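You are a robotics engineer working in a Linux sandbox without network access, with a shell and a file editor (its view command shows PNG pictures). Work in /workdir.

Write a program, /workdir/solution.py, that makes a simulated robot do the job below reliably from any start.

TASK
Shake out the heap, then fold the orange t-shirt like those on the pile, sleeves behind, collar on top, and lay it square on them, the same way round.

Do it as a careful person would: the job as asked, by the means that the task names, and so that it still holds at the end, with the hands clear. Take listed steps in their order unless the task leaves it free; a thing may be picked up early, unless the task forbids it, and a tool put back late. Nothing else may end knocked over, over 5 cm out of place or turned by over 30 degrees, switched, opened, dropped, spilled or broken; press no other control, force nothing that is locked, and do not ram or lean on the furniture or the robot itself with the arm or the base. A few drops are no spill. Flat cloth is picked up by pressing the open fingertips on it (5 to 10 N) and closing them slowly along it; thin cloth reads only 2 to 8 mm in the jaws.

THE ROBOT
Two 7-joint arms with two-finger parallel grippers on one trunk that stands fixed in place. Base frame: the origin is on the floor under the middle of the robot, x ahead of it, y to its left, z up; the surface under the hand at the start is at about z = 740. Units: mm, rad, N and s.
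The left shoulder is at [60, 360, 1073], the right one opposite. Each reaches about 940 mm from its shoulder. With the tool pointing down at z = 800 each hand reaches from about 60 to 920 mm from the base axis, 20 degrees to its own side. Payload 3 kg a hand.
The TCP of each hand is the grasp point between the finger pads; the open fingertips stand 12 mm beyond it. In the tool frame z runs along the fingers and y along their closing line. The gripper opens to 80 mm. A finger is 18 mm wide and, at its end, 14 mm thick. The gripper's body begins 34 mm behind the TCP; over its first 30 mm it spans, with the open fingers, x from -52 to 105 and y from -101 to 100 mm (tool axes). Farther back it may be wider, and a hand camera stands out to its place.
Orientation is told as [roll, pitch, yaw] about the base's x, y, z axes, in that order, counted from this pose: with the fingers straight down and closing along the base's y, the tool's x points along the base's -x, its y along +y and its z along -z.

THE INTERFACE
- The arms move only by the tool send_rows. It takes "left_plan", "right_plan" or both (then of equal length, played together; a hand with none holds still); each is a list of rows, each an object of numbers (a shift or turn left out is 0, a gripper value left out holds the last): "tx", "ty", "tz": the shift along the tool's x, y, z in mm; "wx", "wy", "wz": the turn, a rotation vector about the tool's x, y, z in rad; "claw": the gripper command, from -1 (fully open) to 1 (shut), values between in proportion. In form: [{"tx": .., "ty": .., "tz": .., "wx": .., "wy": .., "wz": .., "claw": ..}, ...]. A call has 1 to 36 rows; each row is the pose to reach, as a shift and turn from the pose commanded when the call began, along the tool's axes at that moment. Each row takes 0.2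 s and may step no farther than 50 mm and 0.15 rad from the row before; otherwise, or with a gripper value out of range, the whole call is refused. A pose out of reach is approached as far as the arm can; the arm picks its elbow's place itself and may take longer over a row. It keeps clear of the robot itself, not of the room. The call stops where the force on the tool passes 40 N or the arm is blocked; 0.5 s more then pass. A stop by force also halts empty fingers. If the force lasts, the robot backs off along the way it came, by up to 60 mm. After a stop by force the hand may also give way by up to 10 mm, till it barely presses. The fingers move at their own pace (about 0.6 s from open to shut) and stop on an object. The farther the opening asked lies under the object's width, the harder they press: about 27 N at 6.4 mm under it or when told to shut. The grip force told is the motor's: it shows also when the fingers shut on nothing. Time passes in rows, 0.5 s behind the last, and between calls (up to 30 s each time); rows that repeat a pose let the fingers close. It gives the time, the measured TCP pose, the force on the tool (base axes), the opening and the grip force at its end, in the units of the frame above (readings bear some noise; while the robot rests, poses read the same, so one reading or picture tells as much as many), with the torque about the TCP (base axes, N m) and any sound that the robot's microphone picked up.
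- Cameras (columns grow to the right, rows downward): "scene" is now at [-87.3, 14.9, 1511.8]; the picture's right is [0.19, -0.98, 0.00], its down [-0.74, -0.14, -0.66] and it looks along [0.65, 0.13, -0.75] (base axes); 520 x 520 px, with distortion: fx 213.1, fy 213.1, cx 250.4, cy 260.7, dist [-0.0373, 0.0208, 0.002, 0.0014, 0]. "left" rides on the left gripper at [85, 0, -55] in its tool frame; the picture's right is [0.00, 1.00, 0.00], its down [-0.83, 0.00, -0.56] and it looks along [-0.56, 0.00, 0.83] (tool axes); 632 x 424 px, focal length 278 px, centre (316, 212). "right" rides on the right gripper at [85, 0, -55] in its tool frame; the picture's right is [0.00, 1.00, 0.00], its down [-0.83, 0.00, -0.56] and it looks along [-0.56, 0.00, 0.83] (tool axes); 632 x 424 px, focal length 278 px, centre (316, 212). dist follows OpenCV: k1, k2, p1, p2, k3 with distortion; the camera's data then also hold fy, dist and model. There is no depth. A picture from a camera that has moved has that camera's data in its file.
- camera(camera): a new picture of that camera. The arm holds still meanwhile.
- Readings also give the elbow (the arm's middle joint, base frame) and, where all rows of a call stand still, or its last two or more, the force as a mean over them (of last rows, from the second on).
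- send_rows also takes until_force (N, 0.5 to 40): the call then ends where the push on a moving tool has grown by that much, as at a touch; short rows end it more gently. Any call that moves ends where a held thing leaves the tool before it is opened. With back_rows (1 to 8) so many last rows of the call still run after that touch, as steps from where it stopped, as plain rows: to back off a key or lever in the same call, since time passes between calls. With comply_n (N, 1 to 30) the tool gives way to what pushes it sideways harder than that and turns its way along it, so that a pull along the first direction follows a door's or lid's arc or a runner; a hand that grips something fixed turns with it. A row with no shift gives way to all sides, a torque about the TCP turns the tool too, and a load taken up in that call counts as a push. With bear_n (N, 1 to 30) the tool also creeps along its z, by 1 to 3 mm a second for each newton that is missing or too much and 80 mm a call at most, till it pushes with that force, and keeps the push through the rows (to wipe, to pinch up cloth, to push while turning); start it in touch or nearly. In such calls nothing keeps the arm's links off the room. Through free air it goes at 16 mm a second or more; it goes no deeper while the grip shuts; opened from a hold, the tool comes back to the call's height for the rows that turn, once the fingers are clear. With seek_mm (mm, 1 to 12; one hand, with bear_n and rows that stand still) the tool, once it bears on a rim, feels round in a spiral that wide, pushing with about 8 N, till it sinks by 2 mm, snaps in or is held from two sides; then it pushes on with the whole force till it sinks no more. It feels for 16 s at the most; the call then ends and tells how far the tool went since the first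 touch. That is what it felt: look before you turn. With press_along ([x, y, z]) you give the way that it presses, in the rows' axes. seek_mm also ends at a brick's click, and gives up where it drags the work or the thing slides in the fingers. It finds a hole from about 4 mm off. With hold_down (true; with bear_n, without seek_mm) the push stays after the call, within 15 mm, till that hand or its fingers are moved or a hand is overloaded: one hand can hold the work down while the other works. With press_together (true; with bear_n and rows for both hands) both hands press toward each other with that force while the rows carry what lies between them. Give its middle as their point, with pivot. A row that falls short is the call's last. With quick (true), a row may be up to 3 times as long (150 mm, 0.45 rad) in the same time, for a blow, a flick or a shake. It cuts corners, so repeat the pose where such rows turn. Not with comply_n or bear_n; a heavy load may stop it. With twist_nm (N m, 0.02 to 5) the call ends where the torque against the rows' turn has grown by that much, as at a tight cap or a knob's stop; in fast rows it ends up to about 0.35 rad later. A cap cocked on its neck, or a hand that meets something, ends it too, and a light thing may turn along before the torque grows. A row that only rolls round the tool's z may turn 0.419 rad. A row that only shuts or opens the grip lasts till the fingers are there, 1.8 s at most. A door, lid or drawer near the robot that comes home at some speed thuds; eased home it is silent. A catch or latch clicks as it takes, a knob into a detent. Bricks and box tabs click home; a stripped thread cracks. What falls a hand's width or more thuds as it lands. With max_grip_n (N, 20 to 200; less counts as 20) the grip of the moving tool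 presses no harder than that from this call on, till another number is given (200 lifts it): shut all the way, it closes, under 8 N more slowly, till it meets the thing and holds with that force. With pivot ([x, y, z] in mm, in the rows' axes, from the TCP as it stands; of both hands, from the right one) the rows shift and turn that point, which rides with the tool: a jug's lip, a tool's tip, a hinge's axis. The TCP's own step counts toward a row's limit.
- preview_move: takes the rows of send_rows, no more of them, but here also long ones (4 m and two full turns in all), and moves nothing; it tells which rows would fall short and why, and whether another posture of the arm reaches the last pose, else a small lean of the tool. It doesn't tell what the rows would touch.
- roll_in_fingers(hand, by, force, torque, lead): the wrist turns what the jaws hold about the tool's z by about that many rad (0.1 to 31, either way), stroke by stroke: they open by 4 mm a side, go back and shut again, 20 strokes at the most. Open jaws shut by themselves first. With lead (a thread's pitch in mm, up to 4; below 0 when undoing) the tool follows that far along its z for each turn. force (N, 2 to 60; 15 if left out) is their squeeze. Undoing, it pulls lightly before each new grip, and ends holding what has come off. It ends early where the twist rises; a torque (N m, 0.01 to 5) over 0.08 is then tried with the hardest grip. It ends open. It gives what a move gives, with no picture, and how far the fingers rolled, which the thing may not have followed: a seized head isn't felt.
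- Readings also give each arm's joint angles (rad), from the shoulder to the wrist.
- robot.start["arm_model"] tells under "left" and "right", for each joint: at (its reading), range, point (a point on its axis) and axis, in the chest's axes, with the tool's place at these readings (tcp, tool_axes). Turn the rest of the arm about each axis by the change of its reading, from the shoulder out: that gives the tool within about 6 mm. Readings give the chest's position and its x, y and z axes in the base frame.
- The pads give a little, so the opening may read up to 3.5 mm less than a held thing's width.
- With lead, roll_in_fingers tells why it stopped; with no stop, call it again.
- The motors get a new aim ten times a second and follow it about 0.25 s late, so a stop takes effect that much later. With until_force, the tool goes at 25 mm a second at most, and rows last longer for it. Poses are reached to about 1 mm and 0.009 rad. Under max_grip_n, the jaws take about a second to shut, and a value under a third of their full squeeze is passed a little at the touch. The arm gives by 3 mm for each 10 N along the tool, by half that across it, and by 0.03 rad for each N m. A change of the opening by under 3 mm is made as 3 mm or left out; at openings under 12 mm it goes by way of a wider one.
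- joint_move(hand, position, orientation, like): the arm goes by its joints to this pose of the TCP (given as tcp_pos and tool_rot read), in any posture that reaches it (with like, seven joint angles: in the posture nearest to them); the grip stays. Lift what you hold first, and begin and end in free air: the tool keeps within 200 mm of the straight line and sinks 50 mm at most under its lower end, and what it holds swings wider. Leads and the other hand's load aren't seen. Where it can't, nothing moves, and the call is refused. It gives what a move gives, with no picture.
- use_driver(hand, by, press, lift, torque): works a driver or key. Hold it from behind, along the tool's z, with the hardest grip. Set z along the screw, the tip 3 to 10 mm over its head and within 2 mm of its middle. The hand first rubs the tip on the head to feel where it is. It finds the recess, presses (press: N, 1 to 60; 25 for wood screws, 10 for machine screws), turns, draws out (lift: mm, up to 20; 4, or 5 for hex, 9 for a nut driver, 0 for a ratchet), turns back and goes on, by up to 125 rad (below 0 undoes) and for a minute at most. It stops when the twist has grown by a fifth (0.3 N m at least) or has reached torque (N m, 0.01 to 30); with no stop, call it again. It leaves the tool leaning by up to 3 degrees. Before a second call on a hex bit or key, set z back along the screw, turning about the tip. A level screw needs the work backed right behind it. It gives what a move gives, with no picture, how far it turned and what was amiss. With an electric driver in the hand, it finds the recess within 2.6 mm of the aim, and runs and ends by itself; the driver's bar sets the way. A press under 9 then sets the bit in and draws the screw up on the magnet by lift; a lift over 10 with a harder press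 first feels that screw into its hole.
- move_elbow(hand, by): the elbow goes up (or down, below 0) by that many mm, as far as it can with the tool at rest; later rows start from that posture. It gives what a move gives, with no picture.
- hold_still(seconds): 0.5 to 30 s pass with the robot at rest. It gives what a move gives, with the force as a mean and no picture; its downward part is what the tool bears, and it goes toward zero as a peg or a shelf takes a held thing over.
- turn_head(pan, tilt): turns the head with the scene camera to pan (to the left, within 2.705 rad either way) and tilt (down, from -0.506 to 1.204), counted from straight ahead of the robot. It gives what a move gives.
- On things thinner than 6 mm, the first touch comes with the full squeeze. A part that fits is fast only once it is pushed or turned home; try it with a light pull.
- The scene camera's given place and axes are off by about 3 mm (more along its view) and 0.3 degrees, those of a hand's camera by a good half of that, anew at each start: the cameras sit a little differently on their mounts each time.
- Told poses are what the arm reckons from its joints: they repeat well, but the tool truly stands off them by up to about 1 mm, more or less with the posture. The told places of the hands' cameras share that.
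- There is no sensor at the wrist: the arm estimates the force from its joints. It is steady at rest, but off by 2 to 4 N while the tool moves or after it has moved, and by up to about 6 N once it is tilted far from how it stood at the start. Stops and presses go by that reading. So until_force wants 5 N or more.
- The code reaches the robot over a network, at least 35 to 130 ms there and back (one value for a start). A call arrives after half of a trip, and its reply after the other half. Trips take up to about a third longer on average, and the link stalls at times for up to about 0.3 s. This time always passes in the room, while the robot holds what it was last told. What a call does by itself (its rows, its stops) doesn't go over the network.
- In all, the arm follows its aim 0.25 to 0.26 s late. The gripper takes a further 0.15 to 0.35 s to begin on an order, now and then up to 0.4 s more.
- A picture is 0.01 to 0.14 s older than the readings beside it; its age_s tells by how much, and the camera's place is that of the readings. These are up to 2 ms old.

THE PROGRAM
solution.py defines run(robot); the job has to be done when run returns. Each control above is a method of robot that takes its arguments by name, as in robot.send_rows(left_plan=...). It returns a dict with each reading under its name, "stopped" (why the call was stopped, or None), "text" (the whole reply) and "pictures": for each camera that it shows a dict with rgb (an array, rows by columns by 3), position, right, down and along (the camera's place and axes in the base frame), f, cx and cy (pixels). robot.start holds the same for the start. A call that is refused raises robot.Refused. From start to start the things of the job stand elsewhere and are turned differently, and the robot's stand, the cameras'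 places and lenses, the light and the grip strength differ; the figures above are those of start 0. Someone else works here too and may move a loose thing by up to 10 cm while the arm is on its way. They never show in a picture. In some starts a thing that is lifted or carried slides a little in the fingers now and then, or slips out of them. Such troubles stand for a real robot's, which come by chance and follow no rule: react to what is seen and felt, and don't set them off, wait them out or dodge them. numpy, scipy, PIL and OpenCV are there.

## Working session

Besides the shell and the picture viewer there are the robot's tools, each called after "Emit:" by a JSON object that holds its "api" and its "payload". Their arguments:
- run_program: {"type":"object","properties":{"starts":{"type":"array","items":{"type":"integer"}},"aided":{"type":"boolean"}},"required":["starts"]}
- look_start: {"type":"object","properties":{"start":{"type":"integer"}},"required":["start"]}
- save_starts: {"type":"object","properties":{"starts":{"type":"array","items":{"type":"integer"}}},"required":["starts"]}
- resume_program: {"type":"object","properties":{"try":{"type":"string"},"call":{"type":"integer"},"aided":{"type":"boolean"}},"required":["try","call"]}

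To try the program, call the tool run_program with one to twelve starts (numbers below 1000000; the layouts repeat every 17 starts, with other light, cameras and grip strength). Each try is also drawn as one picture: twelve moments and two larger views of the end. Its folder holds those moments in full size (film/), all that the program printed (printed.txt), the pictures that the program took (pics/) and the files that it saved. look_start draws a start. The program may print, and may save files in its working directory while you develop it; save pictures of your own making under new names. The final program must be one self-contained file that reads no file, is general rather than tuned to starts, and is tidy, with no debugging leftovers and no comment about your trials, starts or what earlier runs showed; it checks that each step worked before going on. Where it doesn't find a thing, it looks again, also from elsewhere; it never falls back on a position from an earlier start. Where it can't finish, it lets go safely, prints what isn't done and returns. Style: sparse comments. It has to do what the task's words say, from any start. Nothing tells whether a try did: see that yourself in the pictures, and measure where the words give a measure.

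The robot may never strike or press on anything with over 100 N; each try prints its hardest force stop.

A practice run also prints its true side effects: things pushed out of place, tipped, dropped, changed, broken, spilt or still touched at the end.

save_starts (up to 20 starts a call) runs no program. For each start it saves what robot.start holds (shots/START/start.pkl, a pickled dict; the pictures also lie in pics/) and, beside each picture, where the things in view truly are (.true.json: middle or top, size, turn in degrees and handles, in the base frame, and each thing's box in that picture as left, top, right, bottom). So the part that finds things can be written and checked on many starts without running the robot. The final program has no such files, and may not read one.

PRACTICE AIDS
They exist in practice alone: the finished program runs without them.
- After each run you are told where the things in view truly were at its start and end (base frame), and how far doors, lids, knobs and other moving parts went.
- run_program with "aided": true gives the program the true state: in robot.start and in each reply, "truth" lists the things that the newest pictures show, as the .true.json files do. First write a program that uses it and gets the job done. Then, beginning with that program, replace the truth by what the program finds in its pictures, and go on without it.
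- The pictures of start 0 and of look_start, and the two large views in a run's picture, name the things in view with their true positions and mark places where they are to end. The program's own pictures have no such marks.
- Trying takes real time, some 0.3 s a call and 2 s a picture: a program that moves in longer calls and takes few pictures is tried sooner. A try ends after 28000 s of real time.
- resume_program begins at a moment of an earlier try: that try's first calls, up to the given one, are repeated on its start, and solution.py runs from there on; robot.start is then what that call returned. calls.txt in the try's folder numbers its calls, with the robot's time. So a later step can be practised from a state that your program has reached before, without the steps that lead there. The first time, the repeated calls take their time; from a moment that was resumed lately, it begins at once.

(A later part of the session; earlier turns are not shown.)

```bash
cd /workdir; cat src/c_arms.py src/d_plan.py
```

```text
# ---------------------------------------------------------------- moving

DOWN = np.diag([-1.0, 1.0, -1.0])
SHOULDER = {"left": np.array([60.0, 360.0, 1073.0]), "right": np.array([60.0, -360.0, 1073.0])}
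SPAN, LEAST_SPAN = 712.0, 320.0
CAMERA = np.array([85.0, 0.0, -55.0])
CAMERA_TILT = 0.594
TOUCH = TABLE + 15


def pose(point, z, yaw=0.0, pitch=0.0):
    """A pose is x, y, z, yaw, pitch, roll. Pitch leans the hand without tilting the fingers' closing line."""
    return np.array([point[0], point[1], z, yaw, pitch, 0.0])


def placed(old, point=None, z=None):
    return np.r_[old[:2] if point is None else point, old[2] if z is None else z, old[3:]]


def rotation(p):
    return Rotation.from_euler("xyz", p[[5, 4, 3]]).as_matrix() @ DOWN


def spare_reach(hand, p):
    fingers = rotation(p)[:, 2]
    wrist = p[:3] - 207 * fingers - SHOULDER[hand]
    along = wrist @ fingers
    return SPAN - math.hypot(math.sqrt(wrist @ wrist - along ** 2) - 88, along)


def distance(hand, point):
    return np.linalg.norm(point[:2] - SHOULDER[hand][:2])


def leaned(hand, p):
    """The pose, leaned towards the shoulder as far as it takes to reach it."""
    home = unit(heading(SHOULDER[hand][:2] - p[:2]) - p[3])
    for lean in np.arange(0, 0.55, 0.03):
        tried = p + lean * np.array([0, 0, 0, 0, home[0], -home[1]])
        if spare_reach(hand, tried) >= (0 if lean == 0 else 6):
            break
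    return tried


REST = {"left": pose((480, 300), 1060), "right": pose((440, -340), 1080)}


class Arms:
    """Moves by ways: for each hand a list of poses, all lists of one length."""

    def __init__(self, robot):
        self.robot, self.now = robot, dict(robot.start)
        self.wall = math.inf

    def call(self, control, **arguments):
        try:
            reply = getattr(self.robot, control)(**arguments)
        except self.robot.Refused as refusal:
            raise Setback(f"{control} was refused: {refusal}") from None
        self.now.update(reply)
        return reply

    def pose(self, hand):
        return np.r_[self.now[hand + "_tcp_pos"], self.now[hand + "_tool_rot"][::-1]]

    def width(self, hand):
        return self.now[hand + "_width"]

    def holds(self, hand):
        return 0.8 < self.width(hand) < 14

    def picture(self, hand):
        return self.call("camera", camera=hand)["pictures"][hand]

    def plans(self, tracks, openings=None):
        plans = {}
        for hand, track in tracks.items():
            here = self.pose(hand)
            axes = rotation(here)
            rows = plans[hand + "_plan"] = []
            for k, p in enumerate(track):
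                values = np.r_[(p[:3] - here[:3]) @ axes, Rotation.from_matrix(axes.T @ rotation(p)).as_rotvec()]
                rows.append(dict(zip(("tx", "ty", "tz", "wx", "wy", "wz"), map(float, values))))
                if openings is not None:
                    rows[-1]["claw"] = float(1 - openings[k] / 40)
        return plans

    def tracks(self, ways, step, turn):
        tracks = {hand: [self.pose(hand)] for hand in ways}
        for goals in zip(*ways.values()):
            legs = {hand: (tracks[hand][-1], leaned(hand, goal)) for hand, goal in zip(ways, goals)}
            count = max(max(np.linalg.norm((b - a)[:3]) / step, np.linalg.norm((b - a)[3:]) / turn)
                        for a, b in legs.values())
            for hand, (a, b) in legs.items():
                tracks[hand] += list(np.linspace(a, b, max(1, math.ceil(count)) + 1)[1:])
        return {hand: track[1:] for hand, track in tracks.items()}

    def fits(self, ways):
        rows = self.plans({hand: [leaned(hand, p) for p in way] for hand, way in ways.items()})
        try:
            return "fall short" not in self.robot.preview_move(**rows)["text"]
        except self.robot.Refused:
            return False

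    def play(self, tracks, openings=None, **options):
        return self.call("send_rows", **self.plans(tracks, openings), **options)["stopped"]

    def go(self, ways, opening=None, step=44.0, until_force=None):
        """Follow the ways; with until_force, return whether a touch ended them."""
        tracks = self.tracks(ways, step, 0.125)
        options = {"until_force": until_force} if until_force else {}
        while any(tracks.values()):
            rows = 6 if self.mind_elbow() else 36
            part = {hand: track[:rows] for hand, track in tracks.items()}
            tracks = {hand: track[rows:] for hand, track in tracks.items()}
            stopped = self.play(part, None if opening is None else [opening] * rows, **options)
            if stopped and until_force:
                return True
            if stopped:
                raise Setback(stopped)
            if any(np.linalg.norm(self.pose(hand)[:3] - track[-1][:3]) > 20 for hand, track in part.items()):
                raise Setback("a hand fell short of its goal")
        return False

    def bear(self, hands, force, opening, rows=3):
        self.play({hand: [self.pose(hand)] * rows for hand in hands}, [opening] * rows, bear_n=force)

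    def set_opening(self, hands, opening):
        self.play({hand: [self.pose(hand)] for hand in hands}, [opening])

    def mind_elbow(self):
        """Raise the left elbow if it has swung out towards the wall, and return whether it had."""
        swung = self.now["left_elbow"][1] > self.wall - 160 and abs(self.now["left_joint angles"][2]) > 0.15
        if swung:
            self.call("move_elbow", hand="left", by=200)
        return swung

    def straighten(self, hand):
        """Undo the sideways creep of the elbow; the hand has to be in free air."""
        joints, here = self.now[hand + "_joint angles"], self.pose(hand)
        if abs(joints[2]) > 0.15:
            turn = -SIDE[hand] * heading(here[:2] - SHOULDER[hand][:2])
            like = [turn, joints[1], 0.0, joints[3], 0.0, joints[5], turn + SIDE[hand] * here[3]]
            self.call("joint_move", hand=hand, position=here[:3].tolist(), orientation=here[:2:-1].tolist(),
                      like=[float(angle) for angle in like])

# ---------------------------------------------------------------- planning

# The underside of a hand in its tool frame: fingertips, palm, the box behind it and the camera's stalk.
UNDERSIDE = np.array([(x, s * y, z) for s in (1, -1) for x, y, z in (
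    (9, 32, 12), (-9, 32, 12), (0, 0, 12), (20, 100, -34), (-20, 100, -34), (31, 65, -34), (-31, 65, -34),
    (31, 30, -34), (-52, 22, -40), (72, 25, -43), (107, 25, -43))], float)


class Grip(NamedTuple):
    """Where a hand comes down, and how it shifts while it closes so as not to drag the cloth."""
    pose: np.ndarray
    shift: np.ndarray
    cost: float

    @property
    def closed(self):
        return placed(self.pose, self.pose[:2] + self.shift)


class Room:
    """What is known of the table: its free surface, its near edge and the pile."""

    def __init__(self, hands):
        middle = np.mean(hands, 0)[:2]
        self.probe = np.all(np.abs(GRID - middle) < (130, 280), -1)
        self.free = np.zeros(GRID.shape[:2], bool)
        self.edge = self.wall = self.pile = self.from_things = self.from_pile = None

    def note(self, view):
        surface = np.logical_or.reduce([view.table(self.probe | self.free), *blobs(view.filled, 8000)])
        seen = morph(view.seen, cv2.MORPH_ERODE, 8)
        self.free[seen] = morph(surface, cv2.MORPH_CLOSE, 10)[seen]
        if self.pile:
            self.set_pile(self.pile)

    def find_edges(self):
        top = blobs(self.free, 50000)
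        if not top:
            raise Setback("no table in sight")
        lanes = top[0][:, self.probe.any(0)]
        self.edge = float(CORNER[0] + CELL * np.median(lanes.argmax(0)[lanes.any(0)]))
        self.wall = float(np.percentile(GRID[top[0]][:, 1], 99.5))

    def set_pile(self, pile):
        self.pile = pile
        self.from_pile = distance_from(hull_mask(pile.corners(4)))
        things = ~self.free & (GRID[..., 0] > self.edge + 12) & (self.from_pile > 25)
        self.from_things = distance_from(morph(things, cv2.MORPH_OPEN, 6))

    def space(self, points):
        return np.minimum(sample(self.from_things, points), sample(self.from_pile, points))

    def clearance(self, p):
        points = p[:3] + UNDERSIDE @ rotation(p).T
        pile = np.maximum(sample(self.from_pile, points[:, :2]), 3 * (points[:, 2] - self.pile.top))
        table = np.where(UNDERSIDE[:, 2] < 0, 3 * (points[:, 2] - TABLE), np.inf)
        return min(sample(self.from_things, points[:, :2]).min(), pile.min(), table.min())

    def grips(self, hand, point, yaw, pitch=0.0, outward=(0.0, 0.0), opening=0.0, z=TOUCH, twist=1.6):
        """The ways to pinch at a point that are in reach and clear of everything, nearest to the wish first."""
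        if point[0] < self.edge + 15 or distance(hand, point) < LEAST_SPAN:
            return []
        found = []
        for turn, lean in itertools.product(np.linspace(-twist, twist, 13), (0, -0.15, -0.3, -0.42, 0.15, 0.3, 0.42)):
            p = pose(point, z, yaw + turn, lean)
            spare, clearance = spare_reach(hand, p), self.clearance(p)
            if -3.0 < SIDE[hand] * p[3] < 1.9 and spare >= 0 and clearance >= 9:
                closing = unit(p[3] + QUARTER)
                cost = abs(turn) + 2.5 * abs(lean - pitch) + 0.06 * max(0, 22 - clearance) + 0.03 * max(0, 25 - spare)
                found.append(Grip(p, -(opening / 2 - 1) * (closing @ outward) * closing, cost))
        return sorted(found, key=lambda grip: grip.cost)

    def layout(self):
        """Where to lay the shirt, hem far and collar near, with room for the hands; the frame is at the hem."""
        def patch(us, vs):
            return np.array([(u, s * v) for u in us for v in vs for s in (1, -1)], float)

        body = np.vstack([patch(range(-420, 11, 43), (0, 40, 80, 120, 155)), patch(range(-380, -259, 30), (205,))])
        hem_hands = np.vstack([patch((-60, -27, 25), (200, 255)), patch((90,), (0, 70, 150))])
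        sleeve_across = np.vstack([patch((-360, -330, -300), (245, 290)), patch((-440,), (190,))])
        sleeve_along = np.vstack([patch(range(-430, -229, 40), (222,)), patch((-330,), (245,))])
        near = max(self.edge, 310)
        xs = np.arange(near + LENGTH - 70, near + LENGTH + 140, 5.0)
        hems = np.stack(np.meshgrid(xs, np.arange(-200, 330, 5.0)), -1).reshape(-1, 2)
        best = None
        for angle in (0.0, 0.1, -0.1, 0.2, -0.2):
            axes = Frame(np.zeros(2), angle)
            body_gap, hem_gap, across_gap, along_gap = (
                self.space(hems[:, None] + axes.at(*points.T)).min(1)
                for points in (body, hem_hands, sleeve_across, sleeve_along))
            gap = np.minimum.reduce([body_gap, hem_gap, np.maximum(across_gap, np.minimum(along_gap, 18))])
            reach = np.max([np.linalg.norm(hems + axes.at(u, SIDE[hand] * v) - SHOULDER[hand][:2], axis=1)
                            for hand in HANDS for u, v in ((-27, 48), (-330, -215))], 0)
            overhang = np.maximum(0, near + 28 - (hems[:, 0] - LENGTH) + 150 * abs(angle))
            score = (np.minimum(gap, 36) - 0.3 * overhang - 0.1 * np.maximum(0, reach - 770)
                     - 3 * np.maximum(0, reach - 838) - 40 * abs(angle) - 0.02 * np.abs(hems[:, 1]))
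            k = score.argmax()
            if best is None or score[k] > best[0]:
                best = score[k], Frame(hems[k], angle)
        return best[1]
```

```bash
cd /workdir; sed -n 1,330p src/e_job.py
```

```text
# ---------------------------------------------------------------- the job

SURVEY = ((470, 320), (760, 320), (760, 50), (470, 50))
HEM_INSET = 22.0


def other(hand):
    return HANDS[1 - HANDS.index(hand)]


def by_hand(steps):
    return {hand: [step[hand] for step in steps] for hand in steps[0]}


def shared(points):
    """Two points, given to the hands so that neither has to reach far."""
    return min((dict(zip(HANDS, pair)) for pair in (points, points[::-1])),
               key=lambda share: sum(distance(hand, point) ** 4 for hand, point in share.items()))


def under_other_arm(hand, poses):
    if other(hand) not in poses:
        return False
    offset = poses[hand] - poses[other(hand)]
    return offset[0] < -120 and SIDE[hand] * offset[1] < 150


def approach(poses, hover):
    """A hand that has to pass under the other arm comes in low, from its own side."""
    ways = {}
    for hand, goal in poses.items():
        via = placed(goal, z=hover + 120)
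        if under_other_arm(hand, poses):
            via = placed(goal, (goal[0], poses[other(hand)][1] + SIDE[hand] * 230), hover + 50)
        ways[hand] = [via, placed(goal, z=hover)]
    return ways


def arc(start, target, z, points):
    """The way of a pinched edge up and over to the target."""
    travel = target - start[:2]
    return [placed(start, start[:2] + travel * (s / 2 + (1 - math.cos(math.pi * s)) / 4),
                   start[2] + s * (z - start[2]) + (0.37 * np.linalg.norm(travel) + 24) * math.sin(math.pi * s))
            for s in np.linspace(0, 1, points + 1)[1:]]


def vantage(point, height):
    """A pose of the left hand that shows the point in the part of the picture that the fingers leave free."""
    for pitch in np.arange(0.35, -0.3, -0.05):
        p = pose(point, TABLE + height, 0.0, pitch)
        p[0] -= height * math.tan(CAMERA_TILT - pitch - 0.2)
        p[:3] -= rotation(p) @ CAMERA
        if spare_reach("left", p) > 8:
            break
    return p


class Job:
    def __init__(self, robot):
        self.arms = Arms(robot)
        self.room = Room([self.arms.pose(hand) for hand in HANDS])
        self.spot = np.mean(SURVEY, 0)
        self.view = self.scene = None
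        self.last_held = []
        self.to_do = "finding the shirt and the pile"

    def do(self):
        self.survey()
        for _ in range(4):
            try:
                self.to_do = "shaking out, folding and stacking the shirt"
                frame = self.shake_out()
                self.to_do = "folding and stacking the shirt"
                frame = self.fold_sides(frame)
                frame = self.fold_in_half(frame)
                self.to_do = "laying the shirt square on the pile"
                self.stack(frame)
                self.to_do = None
                return
            except Setback as why:
                print("starting over:", why)
                self.let_go()

    # -------- looking

    def look(self, point, height, z):
        y = np.clip(point[1], -40, self.arms.wall - 160)
        self.arms.go({"left": [vantage((point[0], y), height)], "right": [REST["right"]]}, opening=80)
        return View(self.arms.picture("left"), z)

    def survey(self):
        views = [self.look(point, 480, TABLE + 4) for point in SURVEY]
        for view in views:
            self.room.note(view)
        self.room.find_edges()
        self.arms.wall = self.room.wall
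        self.find_pile(views)

    def find_pile(self, views):
        """The pile is a print on a folded shirt that lies well above the table."""
        guess = TABLE + 35
        views = [View(view.picture, guess) for view in views]
        sightings = [(view, motif.origin) for view in views for motif in view.motifs()]
        for _, point in sightings:
            close = self.look(point, 400, guess)
            motif = nearest(close.motifs(), point, 50)
            if motif is None:
                continue
            first = max((s for s in sightings if np.linalg.norm(s[1] - point) < 50),
                        key=lambda s: np.linalg.norm(s[0].eye - close.eye))
            if np.linalg.norm(first[0].eye[:2] - close.eye[:2]) < 120:
                aside = self.look(point - (0, 180), 400, guess)
                first = aside, (nearest(aside.motifs(), point, 50) or motif).origin
            height = height_by_parallax(first, (close, motif.origin))
            if TABLE + 20 < height < TABLE + 160 and self.measure_pile(close, motif.origin, height + 6):
                return
        if self.room.pile is None:
            raise Setback("no pile of folded shirts in sight")

    def measure_pile(self, view, near, top):
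        motif = nearest(View(view.picture, top - 6).motifs(), near, 30)
        pile = motif and folded_shirt(view.picture, motif, top)
        if pile:
            self.room.set_pile(pile)
        return pile

    def pile_has_moved(self, view):
        pile = self.room.pile
        footprint = hull_mask(view.cast(pile.corners(-12), pile.top - 16)) & view.seen
        return footprint.sum() > 2000 and (~view.pale() & ~view.filled)[footprint].mean() > 0.04

    def outline(self, view):
        found = blobs(morph(view.filled & ~self.room.pile.silhouette(view, 5), cv2.MORPH_OPEN, 6), 7000)
        return Shape(found[0], view) if found else None

    def shirt(self, z=TABLE + 4):
        """The outline, at that height, of the shirt on the table; it is looked at anew once it has been touched."""
        if self.view is None:
            self.view = next(filter(None, map(self.view_of_shirt, (self.spot, *SURVEY))), None)
            self.scene = self.arms.picture("scene")
        shape = self.view and self.outline(View(self.view.picture, z))
        if shape is None:
            raise Lost("the shirt is not on the table")
        return shape

    def view_of_shirt(self, spot):
        found = None
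        for height in (520, 540, 580):
            view = self.look(spot, height, TABLE + 4)
            if self.pile_has_moved(view):
                self.survey()
                view = self.look(spot, height, TABLE + 4)
            self.room.note(view)
            shape = self.outline(view)
            if shape is None:
                break
            found, self.spot = view, (shape.points.min(0) + shape.points.max(0)) / 2
            whole = not (morph(shape.mask, cv2.MORPH_DILATE, 10) & ~view.seen).any()
            if whole and np.linalg.norm(self.spot - spot) < 70:
                break
            spot = self.spot
        return found

    # -------- pinching and letting go

    def choose(self, options, hover, then=lambda grips: {}):
        """The best grips, one for each hand, that the arms can take and carry on with, with room between them."""
        pairs = sorted(itertools.product(*(found[:40] for found in options.values())),
                       key=lambda pair: sum(grip.cost for grip in pair))
        for pair in pairs[:8] + pairs[8:400:7]:
            grips = dict(zip(options, pair))
            poses, later = {hand: grip.pose for hand, grip in grips.items()}, then(grips)
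            ways = {hand: way + [poses[hand]] + later.get(hand, []) for hand, way in approach(poses, hover).items()}
            if self.arms.fits({hand: [placed(p, z=p[2] + 25 * under_other_arm(hand, poses)) for p in way]
                               for hand, way in ways.items()}):
                return grips
        raise OutOfReach("the shirt cannot be reached where it lies")

    def rest(self):
        self.arms.go({hand: [REST[hand]] for hand in HANDS}, opening=80)
        for hand in HANDS:
            self.arms.straighten(hand)

    def pinch(self, grips, hover, opening, force=7.0):
        arms = self.arms
        self.view = None
        arms.go(approach({hand: grip.pose for hand, grip in grips.items()}, hover), opening)
        if newly_covered(self.scene, arms.picture("scene")) > 60:
            raise Setback("something has been moved")
        self.last_held = [grip.pose[:2] for grip in grips.values()]
        arms.go({hand: [placed(grip.pose, z=grip.pose[2] + 35)] for hand, grip in grips.items()}, step=25)
        arms.go({hand: [placed(grip.pose, z=grip.pose[2] + 5)] for hand, grip in grips.items()}, until_force=force + 2)
        arms.bear(grips, force, opening)
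        shares = np.linspace(0, 1, 7)[1:]
        arms.play({hand: [placed(arms.pose(hand), arms.pose(hand)[:2] + s * grip.shift) for s in shares]
                   for hand, grip in grips.items()}, opening * (1 - shares), bear_n=force, max_grip_n=60)
        arms.bear(grips, force, 0)
        self.check_hold(grips)

    def check_hold(self, hands):
        for hand in hands:
            if not self.arms.holds(hand):
                raise Setback(f"no cloth in the {hand} hand")

    def carry(self, ways, **options):
        self.arms.go(ways, **options)
        self.check_hold(ways)

    def release(self, hands, opening, sweeps=None):
        arms = self.arms
        self.last_held = [arms.pose(hand)[:2] for hand in hands]
        arms.set_opening(hands, opening)
        ends = {hand: arms.pose(hand) + np.r_[sweeps[hand] if sweeps else (0, 0), 3, 0, 0, 0] for hand in hands}
        arms.go({hand: [end, placed(end, z=max(end[2] + 60, TABLE + 110))] for hand, end in ends.items()})
        self.withdraw()

    def withdraw(self):
        """Back to rest; a hand under the other arm leaves first, and sideways."""
        now = {hand: self.arms.pose(hand) for hand in HANDS}
        ways = approach(now, 0)
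        self.arms.go({hand: [placed(now[hand], ways[hand][0][:2], max(now[hand][2], TABLE + 200))]
                      for hand in HANDS}, opening=80)
        self.rest()

    def let_go(self):
        """Put down whatever is held, and clear the hands away."""
        arms = self.arms
        self.view = None
        holding = [hand for hand in HANDS if arms.holds(hand) and arms.pose(hand)[2] > TABLE + 220]
        if holding:
            arms.set_opening([other(holding[0])], 45)
            with contextlib.suppress(Setback):
                return self.trail(holding[0])
        arms.set_opening(HANDS, 45)
        for hand, height in zip(sorted(HANDS, key=lambda hand: -arms.pose(hand)[0]), (230, 110)):
            with contextlib.suppress(Setback):
                arms.go({hand: [placed(arms.pose(hand), z=max(arms.pose(hand)[2], TABLE + height))]})
        self.withdraw()

    # -------- shaking out

    def airing_places(self):
        """Frames on the free table: to hold the shirt up over, and for the far end of a loose lay."""
        hem = self.room.layout()
        near = max(self.room.edge, 310)
        return (Frame(hem.at(x - hem.origin[0]), hem.angle)
                for x in (np.clip(near + 130, 450, 600), min(hem.origin[0] - 30, near + 350)))

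    def shake_out(self):
        by_hem = False
        for _ in range(12):
            was_by_hem, by_hem = by_hem, False
            try:
                shape = self.shirt()
                hems = shape.hems()
                spread = hems and abs(hems[0].angle) < 0.6
                if spread and not shape.printed and self.lies_ready(shape, shape.aligned(hems[0], 230)):
                    return shape.aligned(hems[0], 230)
                fresh = [frame for frame in hems if not self.held_before(shape.corners(frame, HEM_INSET)).all()]
                try:
                    if spread and shape.printed and was_by_hem:
                        self.turn_over(shape, hems[0])
                    elif fresh and not was_by_hem:
                        self.spread_by_hem(shape, fresh[0])
                        by_hem = True
                    else:
                        self.spread_by_tips(shape)
                except OutOfReach:
                    self.fetch(shape)
            except Lost:
                self.fetch_from_pile()
            except Setback as why:
                print("trying again:", why)
                self.let_go()
        raise Setback("the shirt would not lie flat")

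    def held_before(self, points):
        return np.array([any(np.linalg.norm(point - old) < 80 for old in self.last_held) for point in points])

    def on_table(self, frame, stations, margin):
        nearest_x = np.minimum(frame.at(stations, 200)[:, 0], frame.at(stations, -200)[:, 0])
        return stations[nearest_x > self.room.edge + margin]

    def lies_ready(self, shape, frame):
        """The body has its full width and length, both sleeves are out, and there is room for the hands."""
        body = shape.sides(frame, np.linspace(-30, -220, 8))
        sleeves = shape.sides(frame, self.on_table(frame, np.linspace(-280, -340, 4), 10))
        collar = shape.ends(frame)[0]
        return (all(np.all(np.abs(body[s] - BODY / 2) < 12) for s in (1, -1))
                and np.all(np.abs(shape.edge(frame, np.linspace(-130, 130, 7))) < 18)
                and all(len(sleeves[s]) and np.median(sleeves[s]) > BODY / 2 + 12 for s in (1, -1))
                and (collar < 22 - LENGTH or frame.at(collar)[0] < self.room.edge + 12)
                and all(all(self.side_grips(shape, frame, s).values()) for s in (1, -1)))

    def take_up(self, points, opening, hover):
        """Pinch two points, one for each hand, and hang the shirt from them high over the table."""
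        line = wrap(heading(points["left"] - points["right"]) - QUARTER)
        start, span = (points["left"] + points["right"]) / 2, min(np.linalg.norm(points["left"] - points["right"]), 480)
        air, _ = self.airing_places()

        def holding(grips, frame, u, z, gap):
            twist = {hand: np.clip(grips[hand].pose[3] - line + SIDE[hand] * QUARTER, -0.3, 0.3) for hand in HANDS}
            return {hand: pose(frame.at(u, SIDE[hand] * gap / 2), TABLE + z,
                               frame.angle - SIDE[hand] * QUARTER + twist[hand]) for hand in HANDS}

        def lifting(grips):
            frames = [(Frame(start + s * (air.origin - start), line + t * (air.angle - line)), z)
                      for s, t, z in ((0.3, 0.5, 190), (0.7, 1, 320), (1, 1, 515))]
            return by_hand([{hand: placed(grips[hand].pose, z=TABLE + 70) for hand in HANDS}]
                           + [holding(grips, frame, 0, z, span) for frame, z in frames])

        options = {hand: self.room.grips(hand, points[hand], line - SIDE[hand] * QUARTER) for hand in HANDS}
        chosen = self.choose(options, hover, lifting)
        self.pinch(chosen, hover, opening)
        self.carry(lifting(chosen))
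        return functools.partial(holding, chosen), air, span

    def shake(self, both, air, gap, wanted):
        """Draw the hands apart, no farther than the cloth allows, and shake; return their gap."""
        arms = self.arms
        if wanted > gap + 6:
            taut = arms.go(by_hand([both(air, 0, 515, wanted)]), step=3, until_force=5)
            gap = np.linalg.norm((arms.pose("left") - arms.pose("right"))[:2]) - (16 if taut else 0)
            self.check_hold(HANDS)
        swings = [both(air, 40 * s, 515 + 50 * s, gap) for s in (0, 1, -1, 1, -1, 0, 0)]
        arms.play({hand: [leaned(hand, p) for p in way] for hand, way in by_hand(swings).items()}, quick=True)
        self.check_hold(HANDS)
        return gap
```

```bash
cd /workdir; sed -n 330,700p src/e_job.py; cat src/z_dbg.py; cat dev/x_stereo.py
```

```text
        return gap

    def spread_by_tips(self, shape):
        """Take two far-apart tips, rather not those that were held last."""
        pairs = [pair for pair in itertools.combinations(shape.tips, 2) if np.linalg.norm(pair[0] - pair[1]) > 190]
        pairs.sort(key=lambda pair: 170 * self.held_before(pair).sum() - np.linalg.norm(pair[0] - pair[1]))
        for pair in pairs[:12]:
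            with contextlib.suppress(OutOfReach):
                return self.spread_loosely(shared([shape.inset(tip, 25) for tip in pair]))
        raise OutOfReach("no two tips of the shirt are in reach")

    def turn_over(self, shape, hem):
        """Lay the shirt sideways; when it is next taken by the hem, it comes down on its other face."""
        for side in (1, -1) if hem.origin[1] < 60 else (-1, 1):
            own = HANDS[side < 0]
            sleeve = hem.at(-320, side * (shape.sides(hem, [-320])[side][0] - 25))
            with contextlib.suppress(OutOfReach):
                return self.spread_loosely({own: shape.corners(hem, 25)[int(side < 0)], other(own): sleeve})
        raise OutOfReach("neither side of the shirt is in reach")

    def spread_loosely(self, points):
        """Hang the cloth from two points and lay it out, its free end away from the robot."""
        both, air, gap = self.take_up(points, 45, TABLE + 150)
        gap = self.shake(both, air, gap, 410)
        _, frame = self.airing_places()
        narrow = min(gap, 380)
        self.arms.go(by_hand([both(frame, 70, 360, gap), both(frame, 70, 290, gap),
                              both(frame, -190, 90, (gap + narrow) / 2), both(frame, -280, 55, narrow)]))
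        self.spot = frame.at(-150)
        self.release(HANDS, 40)

    def spread_by_hem(self, shape, hem):
        """Hang the shirt from the corners of its hem and draw it out flat, collar near and hem far."""
        frame = self.room.layout()
        both, air, gap = self.take_up(shared(shape.corners(hem, HEM_INSET)), 35, TABLE + 130)
        gap = self.shake(both, air, gap + 3, BODY - 2 * HEM_INSET)
        self.carry(by_hand([both(frame, -480, 470, gap)]))
        self.arms.go(by_hand([both(frame, -450, 390, gap), both(frame, -90, 60, gap), both(frame, -18, 25, gap)]))
        self.spot = frame.at(-205)
        self.release(HANDS, 40)

    def fetch(self, shape):
        """With one hand, draw the shirt out onto the free table."""
        tips = sorted(shape.tips, key=lambda tip: -np.linalg.norm(tip - shape.centre))
        for point in [shape.inset(tip, 30) for tip in tips] + [shape.centre]:
            for hand in sorted(HANDS, key=lambda hand: distance(hand, point)):
                with contextlib.suppress(OutOfReach):
                    return self.drag_out(hand, point, TOUCH)
        raise Setback("the shirt is out of reach")

    def fetch_from_pile(self):
        pile = self.room.pile
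        self.drag_out("left", pile.frame.at(-40), pile.top + 25)

    def drag_out(self, hand, point, z):
        grips = self.choose({hand: self.room.grips(hand, point, -SIDE[hand] * QUARTER, z=z)}, z + 150)
        self.rest()
        self.pinch(grips, z + 150, 45)
        self.carry({hand: [placed(self.arms.pose(hand), z=z + 250)]})
        self.trail(hand)

    def trail(self, hand):
        """Lay what hangs from one hand across the free table, the held end on that hand's side."""
        air, _ = self.airing_places()
        self.arms.go({other(hand): [REST[other(hand)]]})
        self.arms.go({hand: [pose(air.at(20, SIDE[hand] * v), TABLE + z, -SIDE[hand] * 1.2)
                             for v, z in ((0, 540), (-140, 540), (-140, 440), (100, 150), (170, 55))]})
        self.spot = air.at(20)
        self.release([hand], 40)
        self.last_held = []

    # -------- folding

    def side_grips(self, shape, frame, side):
        """The hem's corner goes to the hand of that side; the other one takes the sleeve, by its end if it can."""
        own = HANDS[side < 0]
        station = [*self.on_table(frame, np.arange(-330.0, -279, 10), 24), -280][0]
        corner, sleeve = shape.sides(frame, [-27, station])[side]
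        if np.isnan(corner + sleeve):
            raise Setback("the shirt has lost its shape")

        def grips(hand, u, v, pitch, extra=0.0):
            found = self.room.grips(hand, frame.at(u, side * v), frame.angle, pitch, side * frame.axes[1], 32)
            return [grip._replace(cost=grip.cost + extra) for grip in found]

        on_sleeve = [grip for v in np.arange(sleeve - 15, min(sleeve - 16, BODY / 2 + 5), -20)
                     for grip in grips(other(own), station, v, -0.35, (sleeve - 15 - v) / 100)]
        return {own: grips(own, -27, corner - 8, -0.15), other(own): sorted(on_sleeve, key=lambda grip: grip.cost)}

    def fold(self, options, crease, z, points):
        """Carry the pinched edge over the crease, whose u axis points at that edge; a failure is only told."""
        def askew(grip):
            return abs(math.cos(grip.pose[3] - crease.angle))

        def target(grip):
            u, v = crease.local(grip.closed[:2])
            return crease.at(16 * askew(grip) - u, v)

        def ways(grips):
            return {hand: arc(grip.closed, target(grip), z[hand], points) for hand, grip in grips.items()}

        grips = self.choose(options, TABLE + 110, ways)
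        try:
            self.pinch(grips, TABLE + 110, 32)
            for part in (slice(2), slice(2, None)):
                self.carry({hand: way[part] for hand, way in ways(grips).items()})
        except Setback as why:
            print("trying again:", why)
            self.let_go()
            return False
        self.release(grips, 28, {hand: -30 * (1 - askew(grip)) * crease.axes[0] for hand, grip in grips.items()})
        return True

    def fold_sides(self, frame):
        """Each side is folded to the pile's width, with the opposite edge as the guide."""
        half = self.room.pile.width / 2 - 1
        for side, depth, sleeve_z in ((1, 220, TABLE + 31), (-1, 360, TABLE + 44)):
            own = HANDS[side < 0]
            guide = np.nanmean(self.shirt().sides(frame, np.linspace(-25, -depth, 12))[-side])
            for attempt in range(4):
                shape = self.shirt()
                frame = shape.aligned(frame, depth, -side, guide)
                excess = shape.sides(frame, self.on_table(frame, np.linspace(-35, -365, 18), 10))[side] - half
                if excess.max() < 15 and excess.min() > -20:
                    break
                options = self.side_grips(shape, frame, side)
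                options = {hand: options[hand] for hand, out in ((own, excess[0]), (other(own), excess[-6:].max()))
                           if out > 30}
                if attempt == 3 or not options or not excess.min() > -20:
                    raise Setback("a side did not fold straight")
                crease = Frame(frame.at(0.0, side * (half + 7)), frame.angle + side * QUARTER)
                self.fold(options, crease, {own: TABLE + 26, other(own): sleeve_z}, 10)
        return frame

    def fold_in_half(self, frame):
        """Bring the hem up behind the collar; the frame returned is at the new fold."""
        for attempt in range(3):
            shape = self.shirt(TABLE + 20)
            frame = shape.aligned(frame, 310)
            collar = shape.ends(frame)[0]
            if collar > -320:
                break
            length = LENGTH if frame.at(collar)[0] < self.room.edge + 16 else 3 - collar
            lanes = np.maximum(60, [reach[0] - 24 for reach in shape.sides(frame, [-30]).values()]) * (1, -1)
            depths = np.minimum(shape.edge(frame, lanes), 0) - 18 - 7 * attempt
            options = {hand: self.room.grips(hand, point, frame.angle - SIDE[hand] * QUARTER, -0.3, frame.axes[0], 32,
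                                             twist=0.8) for hand, point in zip(HANDS, frame.at(depths, lanes))}
            crease = Frame(frame.at(self.room.pile.length + 2 - length), frame.angle)
            if self.fold(options, crease, dict.fromkeys(HANDS, TABLE + 38), 16):
                self.spot = crease.at(-self.room.pile.length / 2)
                return crease
        raise Setback("the shirt did not fold in half")

    # -------- stacking

    def stack(self, frame):
        pile = self.room.pile
        if not self.measure_pile(self.look(pile.frame.origin, 400, pile.top), pile.frame.at(pile.motif), pile.top):
            self.survey()
        self.lay_on_pile(self.lift_folded(frame))
        self.smooth()
        print("offset", self.offset_on_pile())

    def lift_folded(self, frame):
        """Hang the folded shirt from the middle of its fold; return how the hand is turned against it."""
        pile = self.room.pile
        for attempt in range(3):
            shape = self.shirt(TABLE + 14)
            frame = shape.aligned(frame, 150)
            collar = shape.ends(frame)[0]
            reach = shape.sides(frame, self.on_table(frame, np.linspace(-20, -170, 8), 10))
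            square = all(np.all(np.abs(reach[s] - pile.width / 2) < 16) for s in (1, -1))
            if not square or not (abs(collar + pile.length) < 22 or frame.at(collar)[0] < self.room.edge + 12):
                raise Setback("the folded shirt is not of the pile's size")
            options = self.room.grips("left", frame.at(-18 - 5 * attempt), frame.angle - QUARTER, 0.0, frame.axes[0], 40,
                                      TOUCH + 4, 0.3)
            grips = self.choose({"left": options}, TABLE + 130)
            yaw = grips["left"].pose[3]
            try:
                self.pinch(grips, TABLE + 130, 40, 11)
                self.carry({"left": [pose(frame.at(-48), TABLE + 80, yaw)]})
            except Setback as why:
                print("trying again:", why)
                self.let_go()
                continue
            self.carry({"left": [pose(frame.at(-95), TABLE + 160, yaw), pose(frame.at(-125), TABLE + 290, yaw)]})
            return yaw - frame.angle
        raise Setback("the folded shirt could not be picked up")

    def lay_on_pile(self, yaw):
        """Draw the hanging shirt over the pile from its collar's end, which turns it face up."""
        arms = self.arms

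        def over(u, z):
            pile = self.room.pile
            return pose(pile.frame.at(u), pile.top + z, pile.frame.angle + yaw)

        self.carry({"left": [over(125, 248)]})
        pile = self.room.pile
        motif = nearest(View(arms.picture("left"), pile.top - 6, False).motifs(), pile.frame.at(pile.motif), 130)
        if motif and np.linalg.norm(motif.origin - pile.frame.at(pile.motif)) > 10:
            self.room.set_pile(pile.moved_to(motif))
            self.carry({"left": [over(125, 248)]})
        self.carry({"left": [over(118, 208), over(58, 153), over(-22, 78), over(-69, 26)]}, step=30)
        arms.set_opening(["left"], 36)
        arms.go({"left": [over(-69, 110)]})

    def smooth(self):
        """Spread the collar, and press the fold flat."""
        arms, pile = self.arms, self.room.pile

        def over(u, v, z):
            return pose(pile.frame.at(u, v), pile.top + z, pile.frame.angle)

        arms.go({"left": [over(55, 0, 100), over(55, 0, 24)]}, opening=20)
        arms.play({"left": [arms.pose("left")] * 3}, [40, 60, 80])
        way = [over(55, 0, 80)]
        for v in (-35, 35):
            arms.go({"left": way + [over(14 - pile.length / 2, v, 80), over(14 - pile.length / 2, v, 28)]})
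            arms.bear(["left"], 15, 80, 7)
            way = [over(14 - pile.length / 2, v, 80)]
        arms.go({"left": way + [over(-80, 0, 200)]})

    def offset_on_pile(self):
        pile = self.room.pile
        view = self.look(pile.frame.origin, 400, pile.top + 20)
        motif = nearest(view.motifs(), pile.frame.at(pile.motif), 120)
        if motif is None:
            raise Setback("the shirt's front does not show on the pile")
        return pile.frame.local(pile.moved_to(motif).frame.origin), wrap(motif.angle - pile.frame.angle, math.pi)


def run(robot):
    job = Job(robot)
    try:
        job.do()
    except Setback as why:
        print("giving up:", why)
    try:
        job.let_go() if job.to_do else job.rest()
    except Setback as why:
        print("the hands could not be cleared:", why)
    print(f"not done: {job.to_do}" if job.to_do else "done")


# ==== DEV ====
import time, pickle
T0 = time.time()
def _r(v): return [round(float(x)) for x in v]
def _truth(a, name='orange t-shirt'):
    tr = a.now.get('truth')
    if isinstance(tr, dict): tr = tr.get('things')
    return [t for t in tr or [] if t['name'] == name]
LOG = open('log.txt', 'w')
def log(*a):
    print(*a, file=LOG, flush=True)
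_print = print
def print(*a, **k):
    _print(*a, **k); k.get('file') or log('PRINT', *a)
N = [0]
_call = Arms.call
LIMIT = [420]
class Enough(BaseException): pass
_run = run
def run(robot):
    try: main(robot)
    except Enough: print('dev: time is up')
main = _run
def call(self, control, **kw):
    if self.now['clock'] - self.robot.start['clock'] > LIMIT[0]: raise Enough
    r = _call(self, control, **kw); N[0] += 1; n = self.now
    if control == 'camera':
        t = _truth(self)
        log(N[0], 'camera', kw['camera'], *(('own', [_r(c) for c in t[0]['own_corners']], 'neck', _r(t[0]['neck']), 'open', t[0]['lies_open'], 'top', t[0]['top_z']) if t else ()))
    else:
        log(N[0], control, {k: v for k, v in kw.items() if 'plan' not in k and k not in ('like','position','orientation')} or '', f"t={n['clock']} real={time.time()-T0:.0f}",
            *(f"{h[0]}:{_r(n[h+'_tcp_pos'])} y{n[h+'_tool_rot'][2]:.2f} p{n[h+'_tool_rot'][1]:.2f} w{n[h+'_width']} g{n[h+'_grip_force']:.0f} Fz{n[h+'_ft_force'][2]:.0f} Ey{n[h+'_elbow'][1]:.0f} q{n[h+'_joint angles'][2]:.1f}" for h in HANDS),
            r['stopped'] or '', *[t for t in r['text'].split('\n') if 'short' in t or 'heard' in t or 'ound' in t[:20]])
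    return r
Arms.call = call
_fits = Arms.fits
def fits(self, ways):
    rows = self.plans({hand: [leaned(hand, p) for p in way] for hand, way in ways.items()})
    t = self.robot.preview_move(**rows)['text']
    log('   preview', {h[0]: np.round(w[2][3:5], 2).tolist() for h, w in ways.items()}, t[:200].replace('\n', ' | '))
    return 'fall short' not in t
Arms.fits = fits
def _wrap(owner, name, show=None):
    f = getattr(owner, name)
    def g(*a, **k):
        if show is None: log('>>', name)
        r = f(*a, **k)
        if show: log('==', name, show(r, *a, **k))
        return r
    setattr(owner, name, g)
for _n in 'survey shake_out spread_by_tips spread_by_hem turn_over fetch fetch_from_pile lift_folded lay_on_pile fold_sides fold_in_half stack smooth let_go trail'.split(): _wrap(Job, _n)
_fr = lambda f: (_r(f.origin), round(f.angle, 3))
_wrap(Room, 'layout', lambda r, s: (_fr(r), 'edge', s.edge, 'wall', s.wall))
_wrap(Job, 'measure_pile', lambda r, *a: r and (_fr(r.frame), _r(r[1:])))
_wrap(Job, 'lies_ready', lambda r, *a: r)
_wrap(Shape, 'hems', lambda r, *a: (len(r), [_fr(h) for h in r[:3]]))
_wrap(Shape, 'aligned', lambda r, s, *a, **k: (_fr(r), 'ends', _r(s.ends(r)), {q: np.nan_to_num(v).round().astype(int).tolist() for q, v in s.sides(r, np.linspace(-25, -405, 20)).items()}))
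_wrap(Job, 'choose', lambda r, s, *a: {h: (_r(g.pose[:2]), np.round(g.pose[3:5], 2).tolist(), round(float(s.room.clearance(g.pose)))) for h, g in r.items()})
_nc = newly_covered
def newly_covered(a, b):
    r = _nc(a, b); log('== newly_covered', r); return r

_nearest = nearest
def nearest(frames, point, limit):
    r = _nearest(frames, point, limit); log('== motif', r and (_r(r.origin - point), round(r.angle, 3)), len(frames)); return r
_smooth = Job.smooth
def smooth(self):
    log('== before smoothing', self.offset_on_pile()); _smooth(self)
Job.smooth = smooth

LIMIT[0] = 340
def stereo(job, tag, point, z):
    log('>> stereo', tag)
    for dy in (-45, 45):
        job.arms.go({"left": [vantage((point[0], min(point[1], job.arms.wall - 205) + dy), z - TABLE + 270)]}, opening=80)
        pic = job.arms.picture("left")
        pickle.dump(pic, open(f'st_{tag}_{dy}.pkl', 'wb'))
_stack = Job.stack
def stack(self, frame):
    stereo(self, 'table', frame.at(-110), TABLE + 20)
    _stack(self, frame)
    LIMIT[0] += 80
    pile = self.room.pile; arms = self.arms
    stereo(self, 'a', pile.frame.origin, pile.top + 20)
    over = lambda u, v, z: pose(pile.frame.at(u, v), pile.top + z, pile.frame.angle)
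    way = []
    for u, v in ((-50, -23), (-50, 23), (0, 23), (0, -23), (45, -23), (45, 23), (85, 0)):
        arms.go({"left": way + [over(u, v, 75), over(u, v, 36)]}, opening=80)
        arms.bear(["left"], 15, 80, 7)
        way = [over(u, v, 75)]
    arms.go({"left": way + [over(-80, 0, 200)]})
    stereo(self, 'b', pile.frame.origin, pile.top + 20)
Job.stack = stack
```

```bash
cd /workdir; ls runs | tail -30; ls dev; ls runs/033_start63; cat dev/sum.sh dev/fin.py dev/after.py dev/tv.py; nproc
```

```text
027_start37
027_start40
028_start37
029_start37
030_start37
031_start37
032_start51
032_start52
032_start53
032_start54
032_start55
032_start56
032_start57
032_start58
032_start59
032_start60
032_start61
032_start62
033_start63
033_start64
033_start65
033_start66
033_start67
033_start70
033_start71
033_start72
033_start74
033_start76
033_start78
033_start79
after.py
base.py
carry.sh
crop.py
dbg.py
e1.py
e10.py
e11.py
e12.py
e13.py
e14.py
e15.py
e16.py
e2.py
e3.py
e4.py
e5.py
e6.py
e7.py
e8.py
e9.py
fin.py
folds.sh
mont.py
o1.py
o2.py
off.py
sum.sh
t1.py
t2.py
t3.py
t4.py
tv.py
x1.py
x2.py
x_stereo.py
calls.txt
film
film.png
log.txt
pics
printed.txt
solution.py
st_a_-45.pkl
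st_a_45.pkl
st_b_-45.pkl
st_b_45.pkl
st_table_-45.pkl
st_table_45.pkl
#!/bin/bash
# short view of a log: sum.sh folder [from] [to]
grep -v "camera scene\|newly_cov\|== layout\|every row is in reach" $1/log.txt | awk '/send_rows|move_elbow|joint_move/ { if ($0 !~ /stopped|short|reach/) next } {print}' | sed -e 's/real=[0-9]* //' -e 's/send_rows//' -e 's/np.float64//g' -e 's/; the commanded.*//' -e 's/, /,/g' | cut -c1-${W:-260} | sed -n "${2:-1},${3:-999}p"
# fin.py out runs... : last picture of the pile from above in the pile's frame, with the pile's true outline
import sys,re,glob,numpy as np,cv2
sys.path.insert(0,'/workdir/dev')
from tv import load,sheet
from base import project
P={0:(547,414,-23),1:(546,477,-18),2:(716,283,0),3:(644,292,-21),4:(784,360,13),5:(581,595,19),6:(665,428,-1),7:(452,345,16),8:(733,329,14),9:(807,462,5),10:(712,342,15),11:(614,395,11),12:(615,331,-6),13:(561,269,18),14:(669,507,0),15:(804,327,-17),16:(649,344,-32)}
def pic(f,lay,z=795,s=1.15,h=170):
    x,y,a=P[lay%17]; a=np.radians(a); p=load(f)
    U,V=np.meshgrid(np.arange(h,-h,-1/s),np.arange(h*.85,-h*.85,-1/s),indexing='ij')
    W=np.stack([x+U*np.cos(a)-V*np.sin(a),y+U*np.sin(a)+V*np.cos(a),np.full_like(U,z)],-1)
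    uv=project(p,W).astype(np.float32)
    im=cv2.remap(p['rgb'],uv[...,0],uv[...,1],cv2.INTER_CUBIC)
    im=np.ascontiguousarray(np.clip(im*(150/np.percentile(im,75)),0,255).astype(np.uint8))
    q=lambda u,v:(int((h*.85-v)*s),int((h-u)*s))
    cv2.rectangle(im,q(114.5,94.5),q(-114.5,-94.5),(0,255,0),1)
    cv2.putText(im,f.split('/')[-3]+' '+f.split('/')[-1][:3],(4,12),0,0.4,(255,255,255))
    return im
if __name__=='__main__':
    ims=[]
    for r in sys.argv[3:]:
        r,_,k=r.partition(':')
        lay=int(r.rstrip('/').split('start')[-1]); fs=sorted(glob.glob(r+'/pics/*left.png'))
        for i in (k or '-1').split(','): ims.append(pic(fs[int(i)],lay))
    sheet(ims,int(sys.argv[2]),sys.argv[1])
# after.py run marker [k]: path of the k-th left picture after the log marker
import sys,glob
def after(run,marker,k=0,occ=0):
    n=0;seen=-1;hit=None
    for l in open(run+'/log.txt'):
        if marker in l: 
            seen+=1
            if seen==occ and hit is None: hit=n
        if ' camera left' in l[:20]: n+=1
    if hit is None: return None
    fs=sorted(glob.glob(run+'/pics/*left.png'))[1:]
    return fs[hit+k] if 0<=hit+k<len(fs) else None
if __name__=='__main__':
    print(*[f for r in sys.argv[3:] for k in sys.argv[2].split(',') for f in [after(r,sys.argv[1],int(k))] if f])
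import sys, json, numpy as np, cv2
sys.path.insert(0,'/workdir/dev')
from base import project
def load(f):
    p=json.load(open(f[:-4]+'.json'))
    p={k:(np.array(v,float) if isinstance(v,list) else v) for k,v in p.items()}
    p['rgb']=cv2.imread(f)[:,:,::-1].copy(); return p
def top(f,z=743,x0=300,x1=1000,y0=-300,y1=500,s=1.0,grid=True):
    p=load(f)
    X,Y=np.meshgrid(np.arange(x1,x0,-1/s),np.arange(y1,y0,-1/s),indexing='ij')
    uv=project(p,np.stack([X,Y,np.full_like(X,z)],-1)).astype(np.float32)
    im=cv2.remap(p['rgb'],uv[...,0],uv[...,1],cv2.INTER_CUBIC)
    im=np.ascontiguousarray(np.clip(im*(140/np.percentile(p['rgb'],75)),0,255).astype(np.uint8))
    if grid:
        for x in range(int(np.ceil(x0/100))*100,int(x1),100):
            for y in range(int(np.ceil(y0/100))*100,int(y1),100):
                cv2.drawMarker(im,(int((y1-y)*s),int((x1-x)*s)),(255,255,0),cv2.MARKER_CROSS,5)
            cv2.putText(im,str(x),(2,int((x1-x)*s)),0,0.35,(255,255,0))
        for y in range(int(np.ceil(y0/100))*100,int(y1),100): cv2.putText(im,str(y),(int((y1-y)*s),im.shape[0]-3),0,0.35,(255,255,0))
    cv2.putText(im,'/'.join(f.split('/')[-3:]).replace('pics/',''),(30,12),0,0.4,(255,255,255))
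    return im
def sheet(ims,cols,out):
    h=max(i.shape[0] for i in ims); w=max(i.shape[1] for i in ims)
    W=np.zeros((((len(ims)+cols-1)//cols)*h,cols*w,3),np.uint8)
    for k,i in enumerate(ims): W[(k//cols)*h:(k//cols)*h+i.shape[0],(k%cols)*w:(k%cols)*w+i.shape[1]]=i
    cv2.imwrite(out,W[:,:,::-1])
if __name__=='__main__':
    out,cols,s,box=sys.argv[1],int(sys.argv[2]),float(sys.argv[3]),[float(v) for v in sys.argv[4].split(',')]
    sheet([top(f,box[4] if len(box)>4 else 743,*box[:4],s=s) for f in sys.argv[5:]],cols,out)
2
```

```bash
cd /workdir; python3 dev/fin.py v/f.png 4 runs/033_start63:-1,-3 runs/033_start78:-1,-3 runs/033_start65:-1,-3 runs/033_start79:-1,-3 ; cat runs/033_start63/printed.txt | tail -20; W=230 dev/sum.sh runs/033_start63 | tail -50
```

```text
offset (array([ 8.66347692, 14.27196564]), 0.15099182341049966)
done
== aligned (([697,-22],(-0.029)),'ends',[-288,-1],{1: [161,162,164,163,162,162,161,161,158,157,157,176,198,213,219,0,0,0,0,0],-1: [168,166,167,163,160,158,155,152,148,151,175,202,225,225,-157,0,0,0,0,0]})
== lies_ready False
>> spread_by_hem
== choose {'left': ([677,118],[-1.68,0.0],21),'right': ([648,-166],[1.47,0.0],72)}
52 camera left own [[795,144,742],[797,-164,742],[500,-226,748],[511,146,752]] neck [388,-15,742] open 0.92 top 770.0
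== hems (9,[([802,-18],(-0.035)),([801,-16],(0.0)),([801,-21],(-0.07))])
== aligned (([802,-17],(-0.011)),'ends',[-427,0],{1: [166,163,163,163,163,164,164,164,166,166,165,175,205,207,207,194,186,178,146,99],-1: [166,165,163,163,163,164,166,166,164,164,165,169,199,227,230,218,202,184,156,107]})
== lies_ready True
== aligned (([802,-17],(-0.011)),'ends',[-427,0],{1: [166,163,163,163,163,164,164,164,166,166,165,175,205,207,207,194,186,178,146,99],-1: [166,165,163,163,163,164,166,166,164,164,165,169,199,227,230,218,202,184,156,107]})
>> fold_sides
== aligned (([801,-17],(-0.012)),'ends',[-426,0],{1: [166,163,163,163,163,164,164,164,166,166,165,175,205,207,206,194,186,178,145,99],-1: [166,165,163,163,163,164,166,166,164,165,165,169,199,229,230,216,202,184,157,107]})
== choose {'left': ([776,141],[-0.01,-0.15],30),'right': ([474,164],[0.26,-0.42],24)}
69 camera left own [[807,39,773],[800,-160,742],[501,-226,748],[514,36,756]] neck [391,-11,742] open 0.72 top 786.0
== aligned (([803,-14],(-0.008)),'ends',[-427,0],{1: [97,96,98,98,98,98,96,95,95,93,93,91,89,89,88,86,86,86,86,84],-1: [165,166,164,164,164,164,164,165,165,165,165,167,201,226,232,220,202,186,158,106]})
== aligned (([803,-6],(0.033)),'ends',[-427,0],{1: [90,90,93,94,94,95,94,94,93,94,92,93,92,92,91,92,92,93,94,90],-1: [173,172,169,169,168,167,167,166,165,165,164,165,190,208,229,221,202,187,161,114]})
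== choose {'right': ([782,-171],[0.03,-0.15],32),'left': ([479,-200],[0.03,-0.3],20)}
86 camera left own [[811,32,772],[797,-51,759],[486,-66,749],[516,35,756]] neck [392,-12,742] open 0.49 top 786.0
88 camera left own [[811,32,772],[797,-51,759],[486,-66,749],[516,35,756]] neck [392,-12,742] open 0.49 top 786.0
== aligned (([807,-13],(0.016)),'ends',[-429,0],{1: [91,91,93,94,94,94,95,95,95,96,94,92,93,93,93,92,92,92,93,91],-1: [87,89,89,90,90,90,91,91,91,90,90,88,87,87,87,87,86,86,84,81]})
>> fold_in_half
== aligned (([797,-12],(0.013)),'ends',[-416,0],{1: [85,88,88,90,90,91,91,91,90,90,88,88,87,87,87,87,86,88,86,72],-1: [87,86,88,90,90,89,91,91,91,88,88,88,88,87,87,87,85,84,82,76]})
== choose {'left': ([778,49],[-1.56,-0.3],68),'right': ([779,-77],[1.58,-0.3],56)}
>> stereo table
106 camera left own [[403,38,752],[431,-59,779],[487,-68,751],[515,36,751]] neck [394,-11,742] open 0.25 top 790.0
108 camera left own [[403,38,752],[431,-59,779],[487,-68,751],[515,36,751]] neck [394,-11,742] open 0.25 top 790.0
>> stack
110 camera left own [[403,38,752],[431,-59,779],[487,-68,751],[515,36,751]] neck [394,-11,742] open 0.25 top 790.0
== motif ([0,0],3.038) 1
== measure_pile (([613,333],-0.104),[184,225,791,-37])
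>> lift_folded
112 camera left own [[403,38,752],[431,-59,779],[487,-68,751],[515,36,751]] neck [394,-11,742] open 0.25 top 790.0
== aligned (([599,-17],(0.001)),'ends',[-218,0],{1: [90,88,88,88,88,88,88,90,88,74,-46,0,0,0,0,0,0,0,0,0],-1: [90,90,88,88,88,88,88,90,82,80,48,0,0,0,0,0,0,0,0,0]})
== choose {'left': ([581,-17],[-1.57,0.0],148)}
>> lay_on_pile
124 camera left own [[728,373,858],[696,313,853],[731,283,909],[752,356,956]] neck [687,339,851] open 0.11 top 1050.0
== motif ([4,5],3.036) 1
129 camera left own [[672,380,800],[675,312,786],[635,277,804],[609,391,813]] neck [695,336,784] open 0.23 top 836.0
== motif ([17,9],-3.113) 1
== before smoothing (array([15.73073497,15.18851438]),0.13239565219265437)
>> smooth
138 camera left own [[664,385,795],[662,310,783],[627,275,800],[602,392,813]] neck [700,337,783] open 0.25 top 825.0
== motif ([10,8],-3.094) 1
PRINT offset (array([ 8.66347692,14.27196564]),0.15099182341049966)
>> stereo a
140 camera left own [[664,385,795],[662,310,783],[627,275,800],[602,392,813]] neck [700,337,783] open 0.25 top 825.0
142 camera left own [[664,385,795],[662,310,783],[627,275,800],[602,392,813]] neck [700,337,783] open 0.25 top 825.0
>> stereo b
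159 camera left own [[671,391,788],[661,311,783],[629,273,796],[603,394,804]] neck [703,336,783] open 0.25 top 816.0
161 camera left own [[671,391,788],[661,311,783],[629,273,796],[603,394,804]] neck [703,336,783] open 0.25 top 816.0
PRINT done
```

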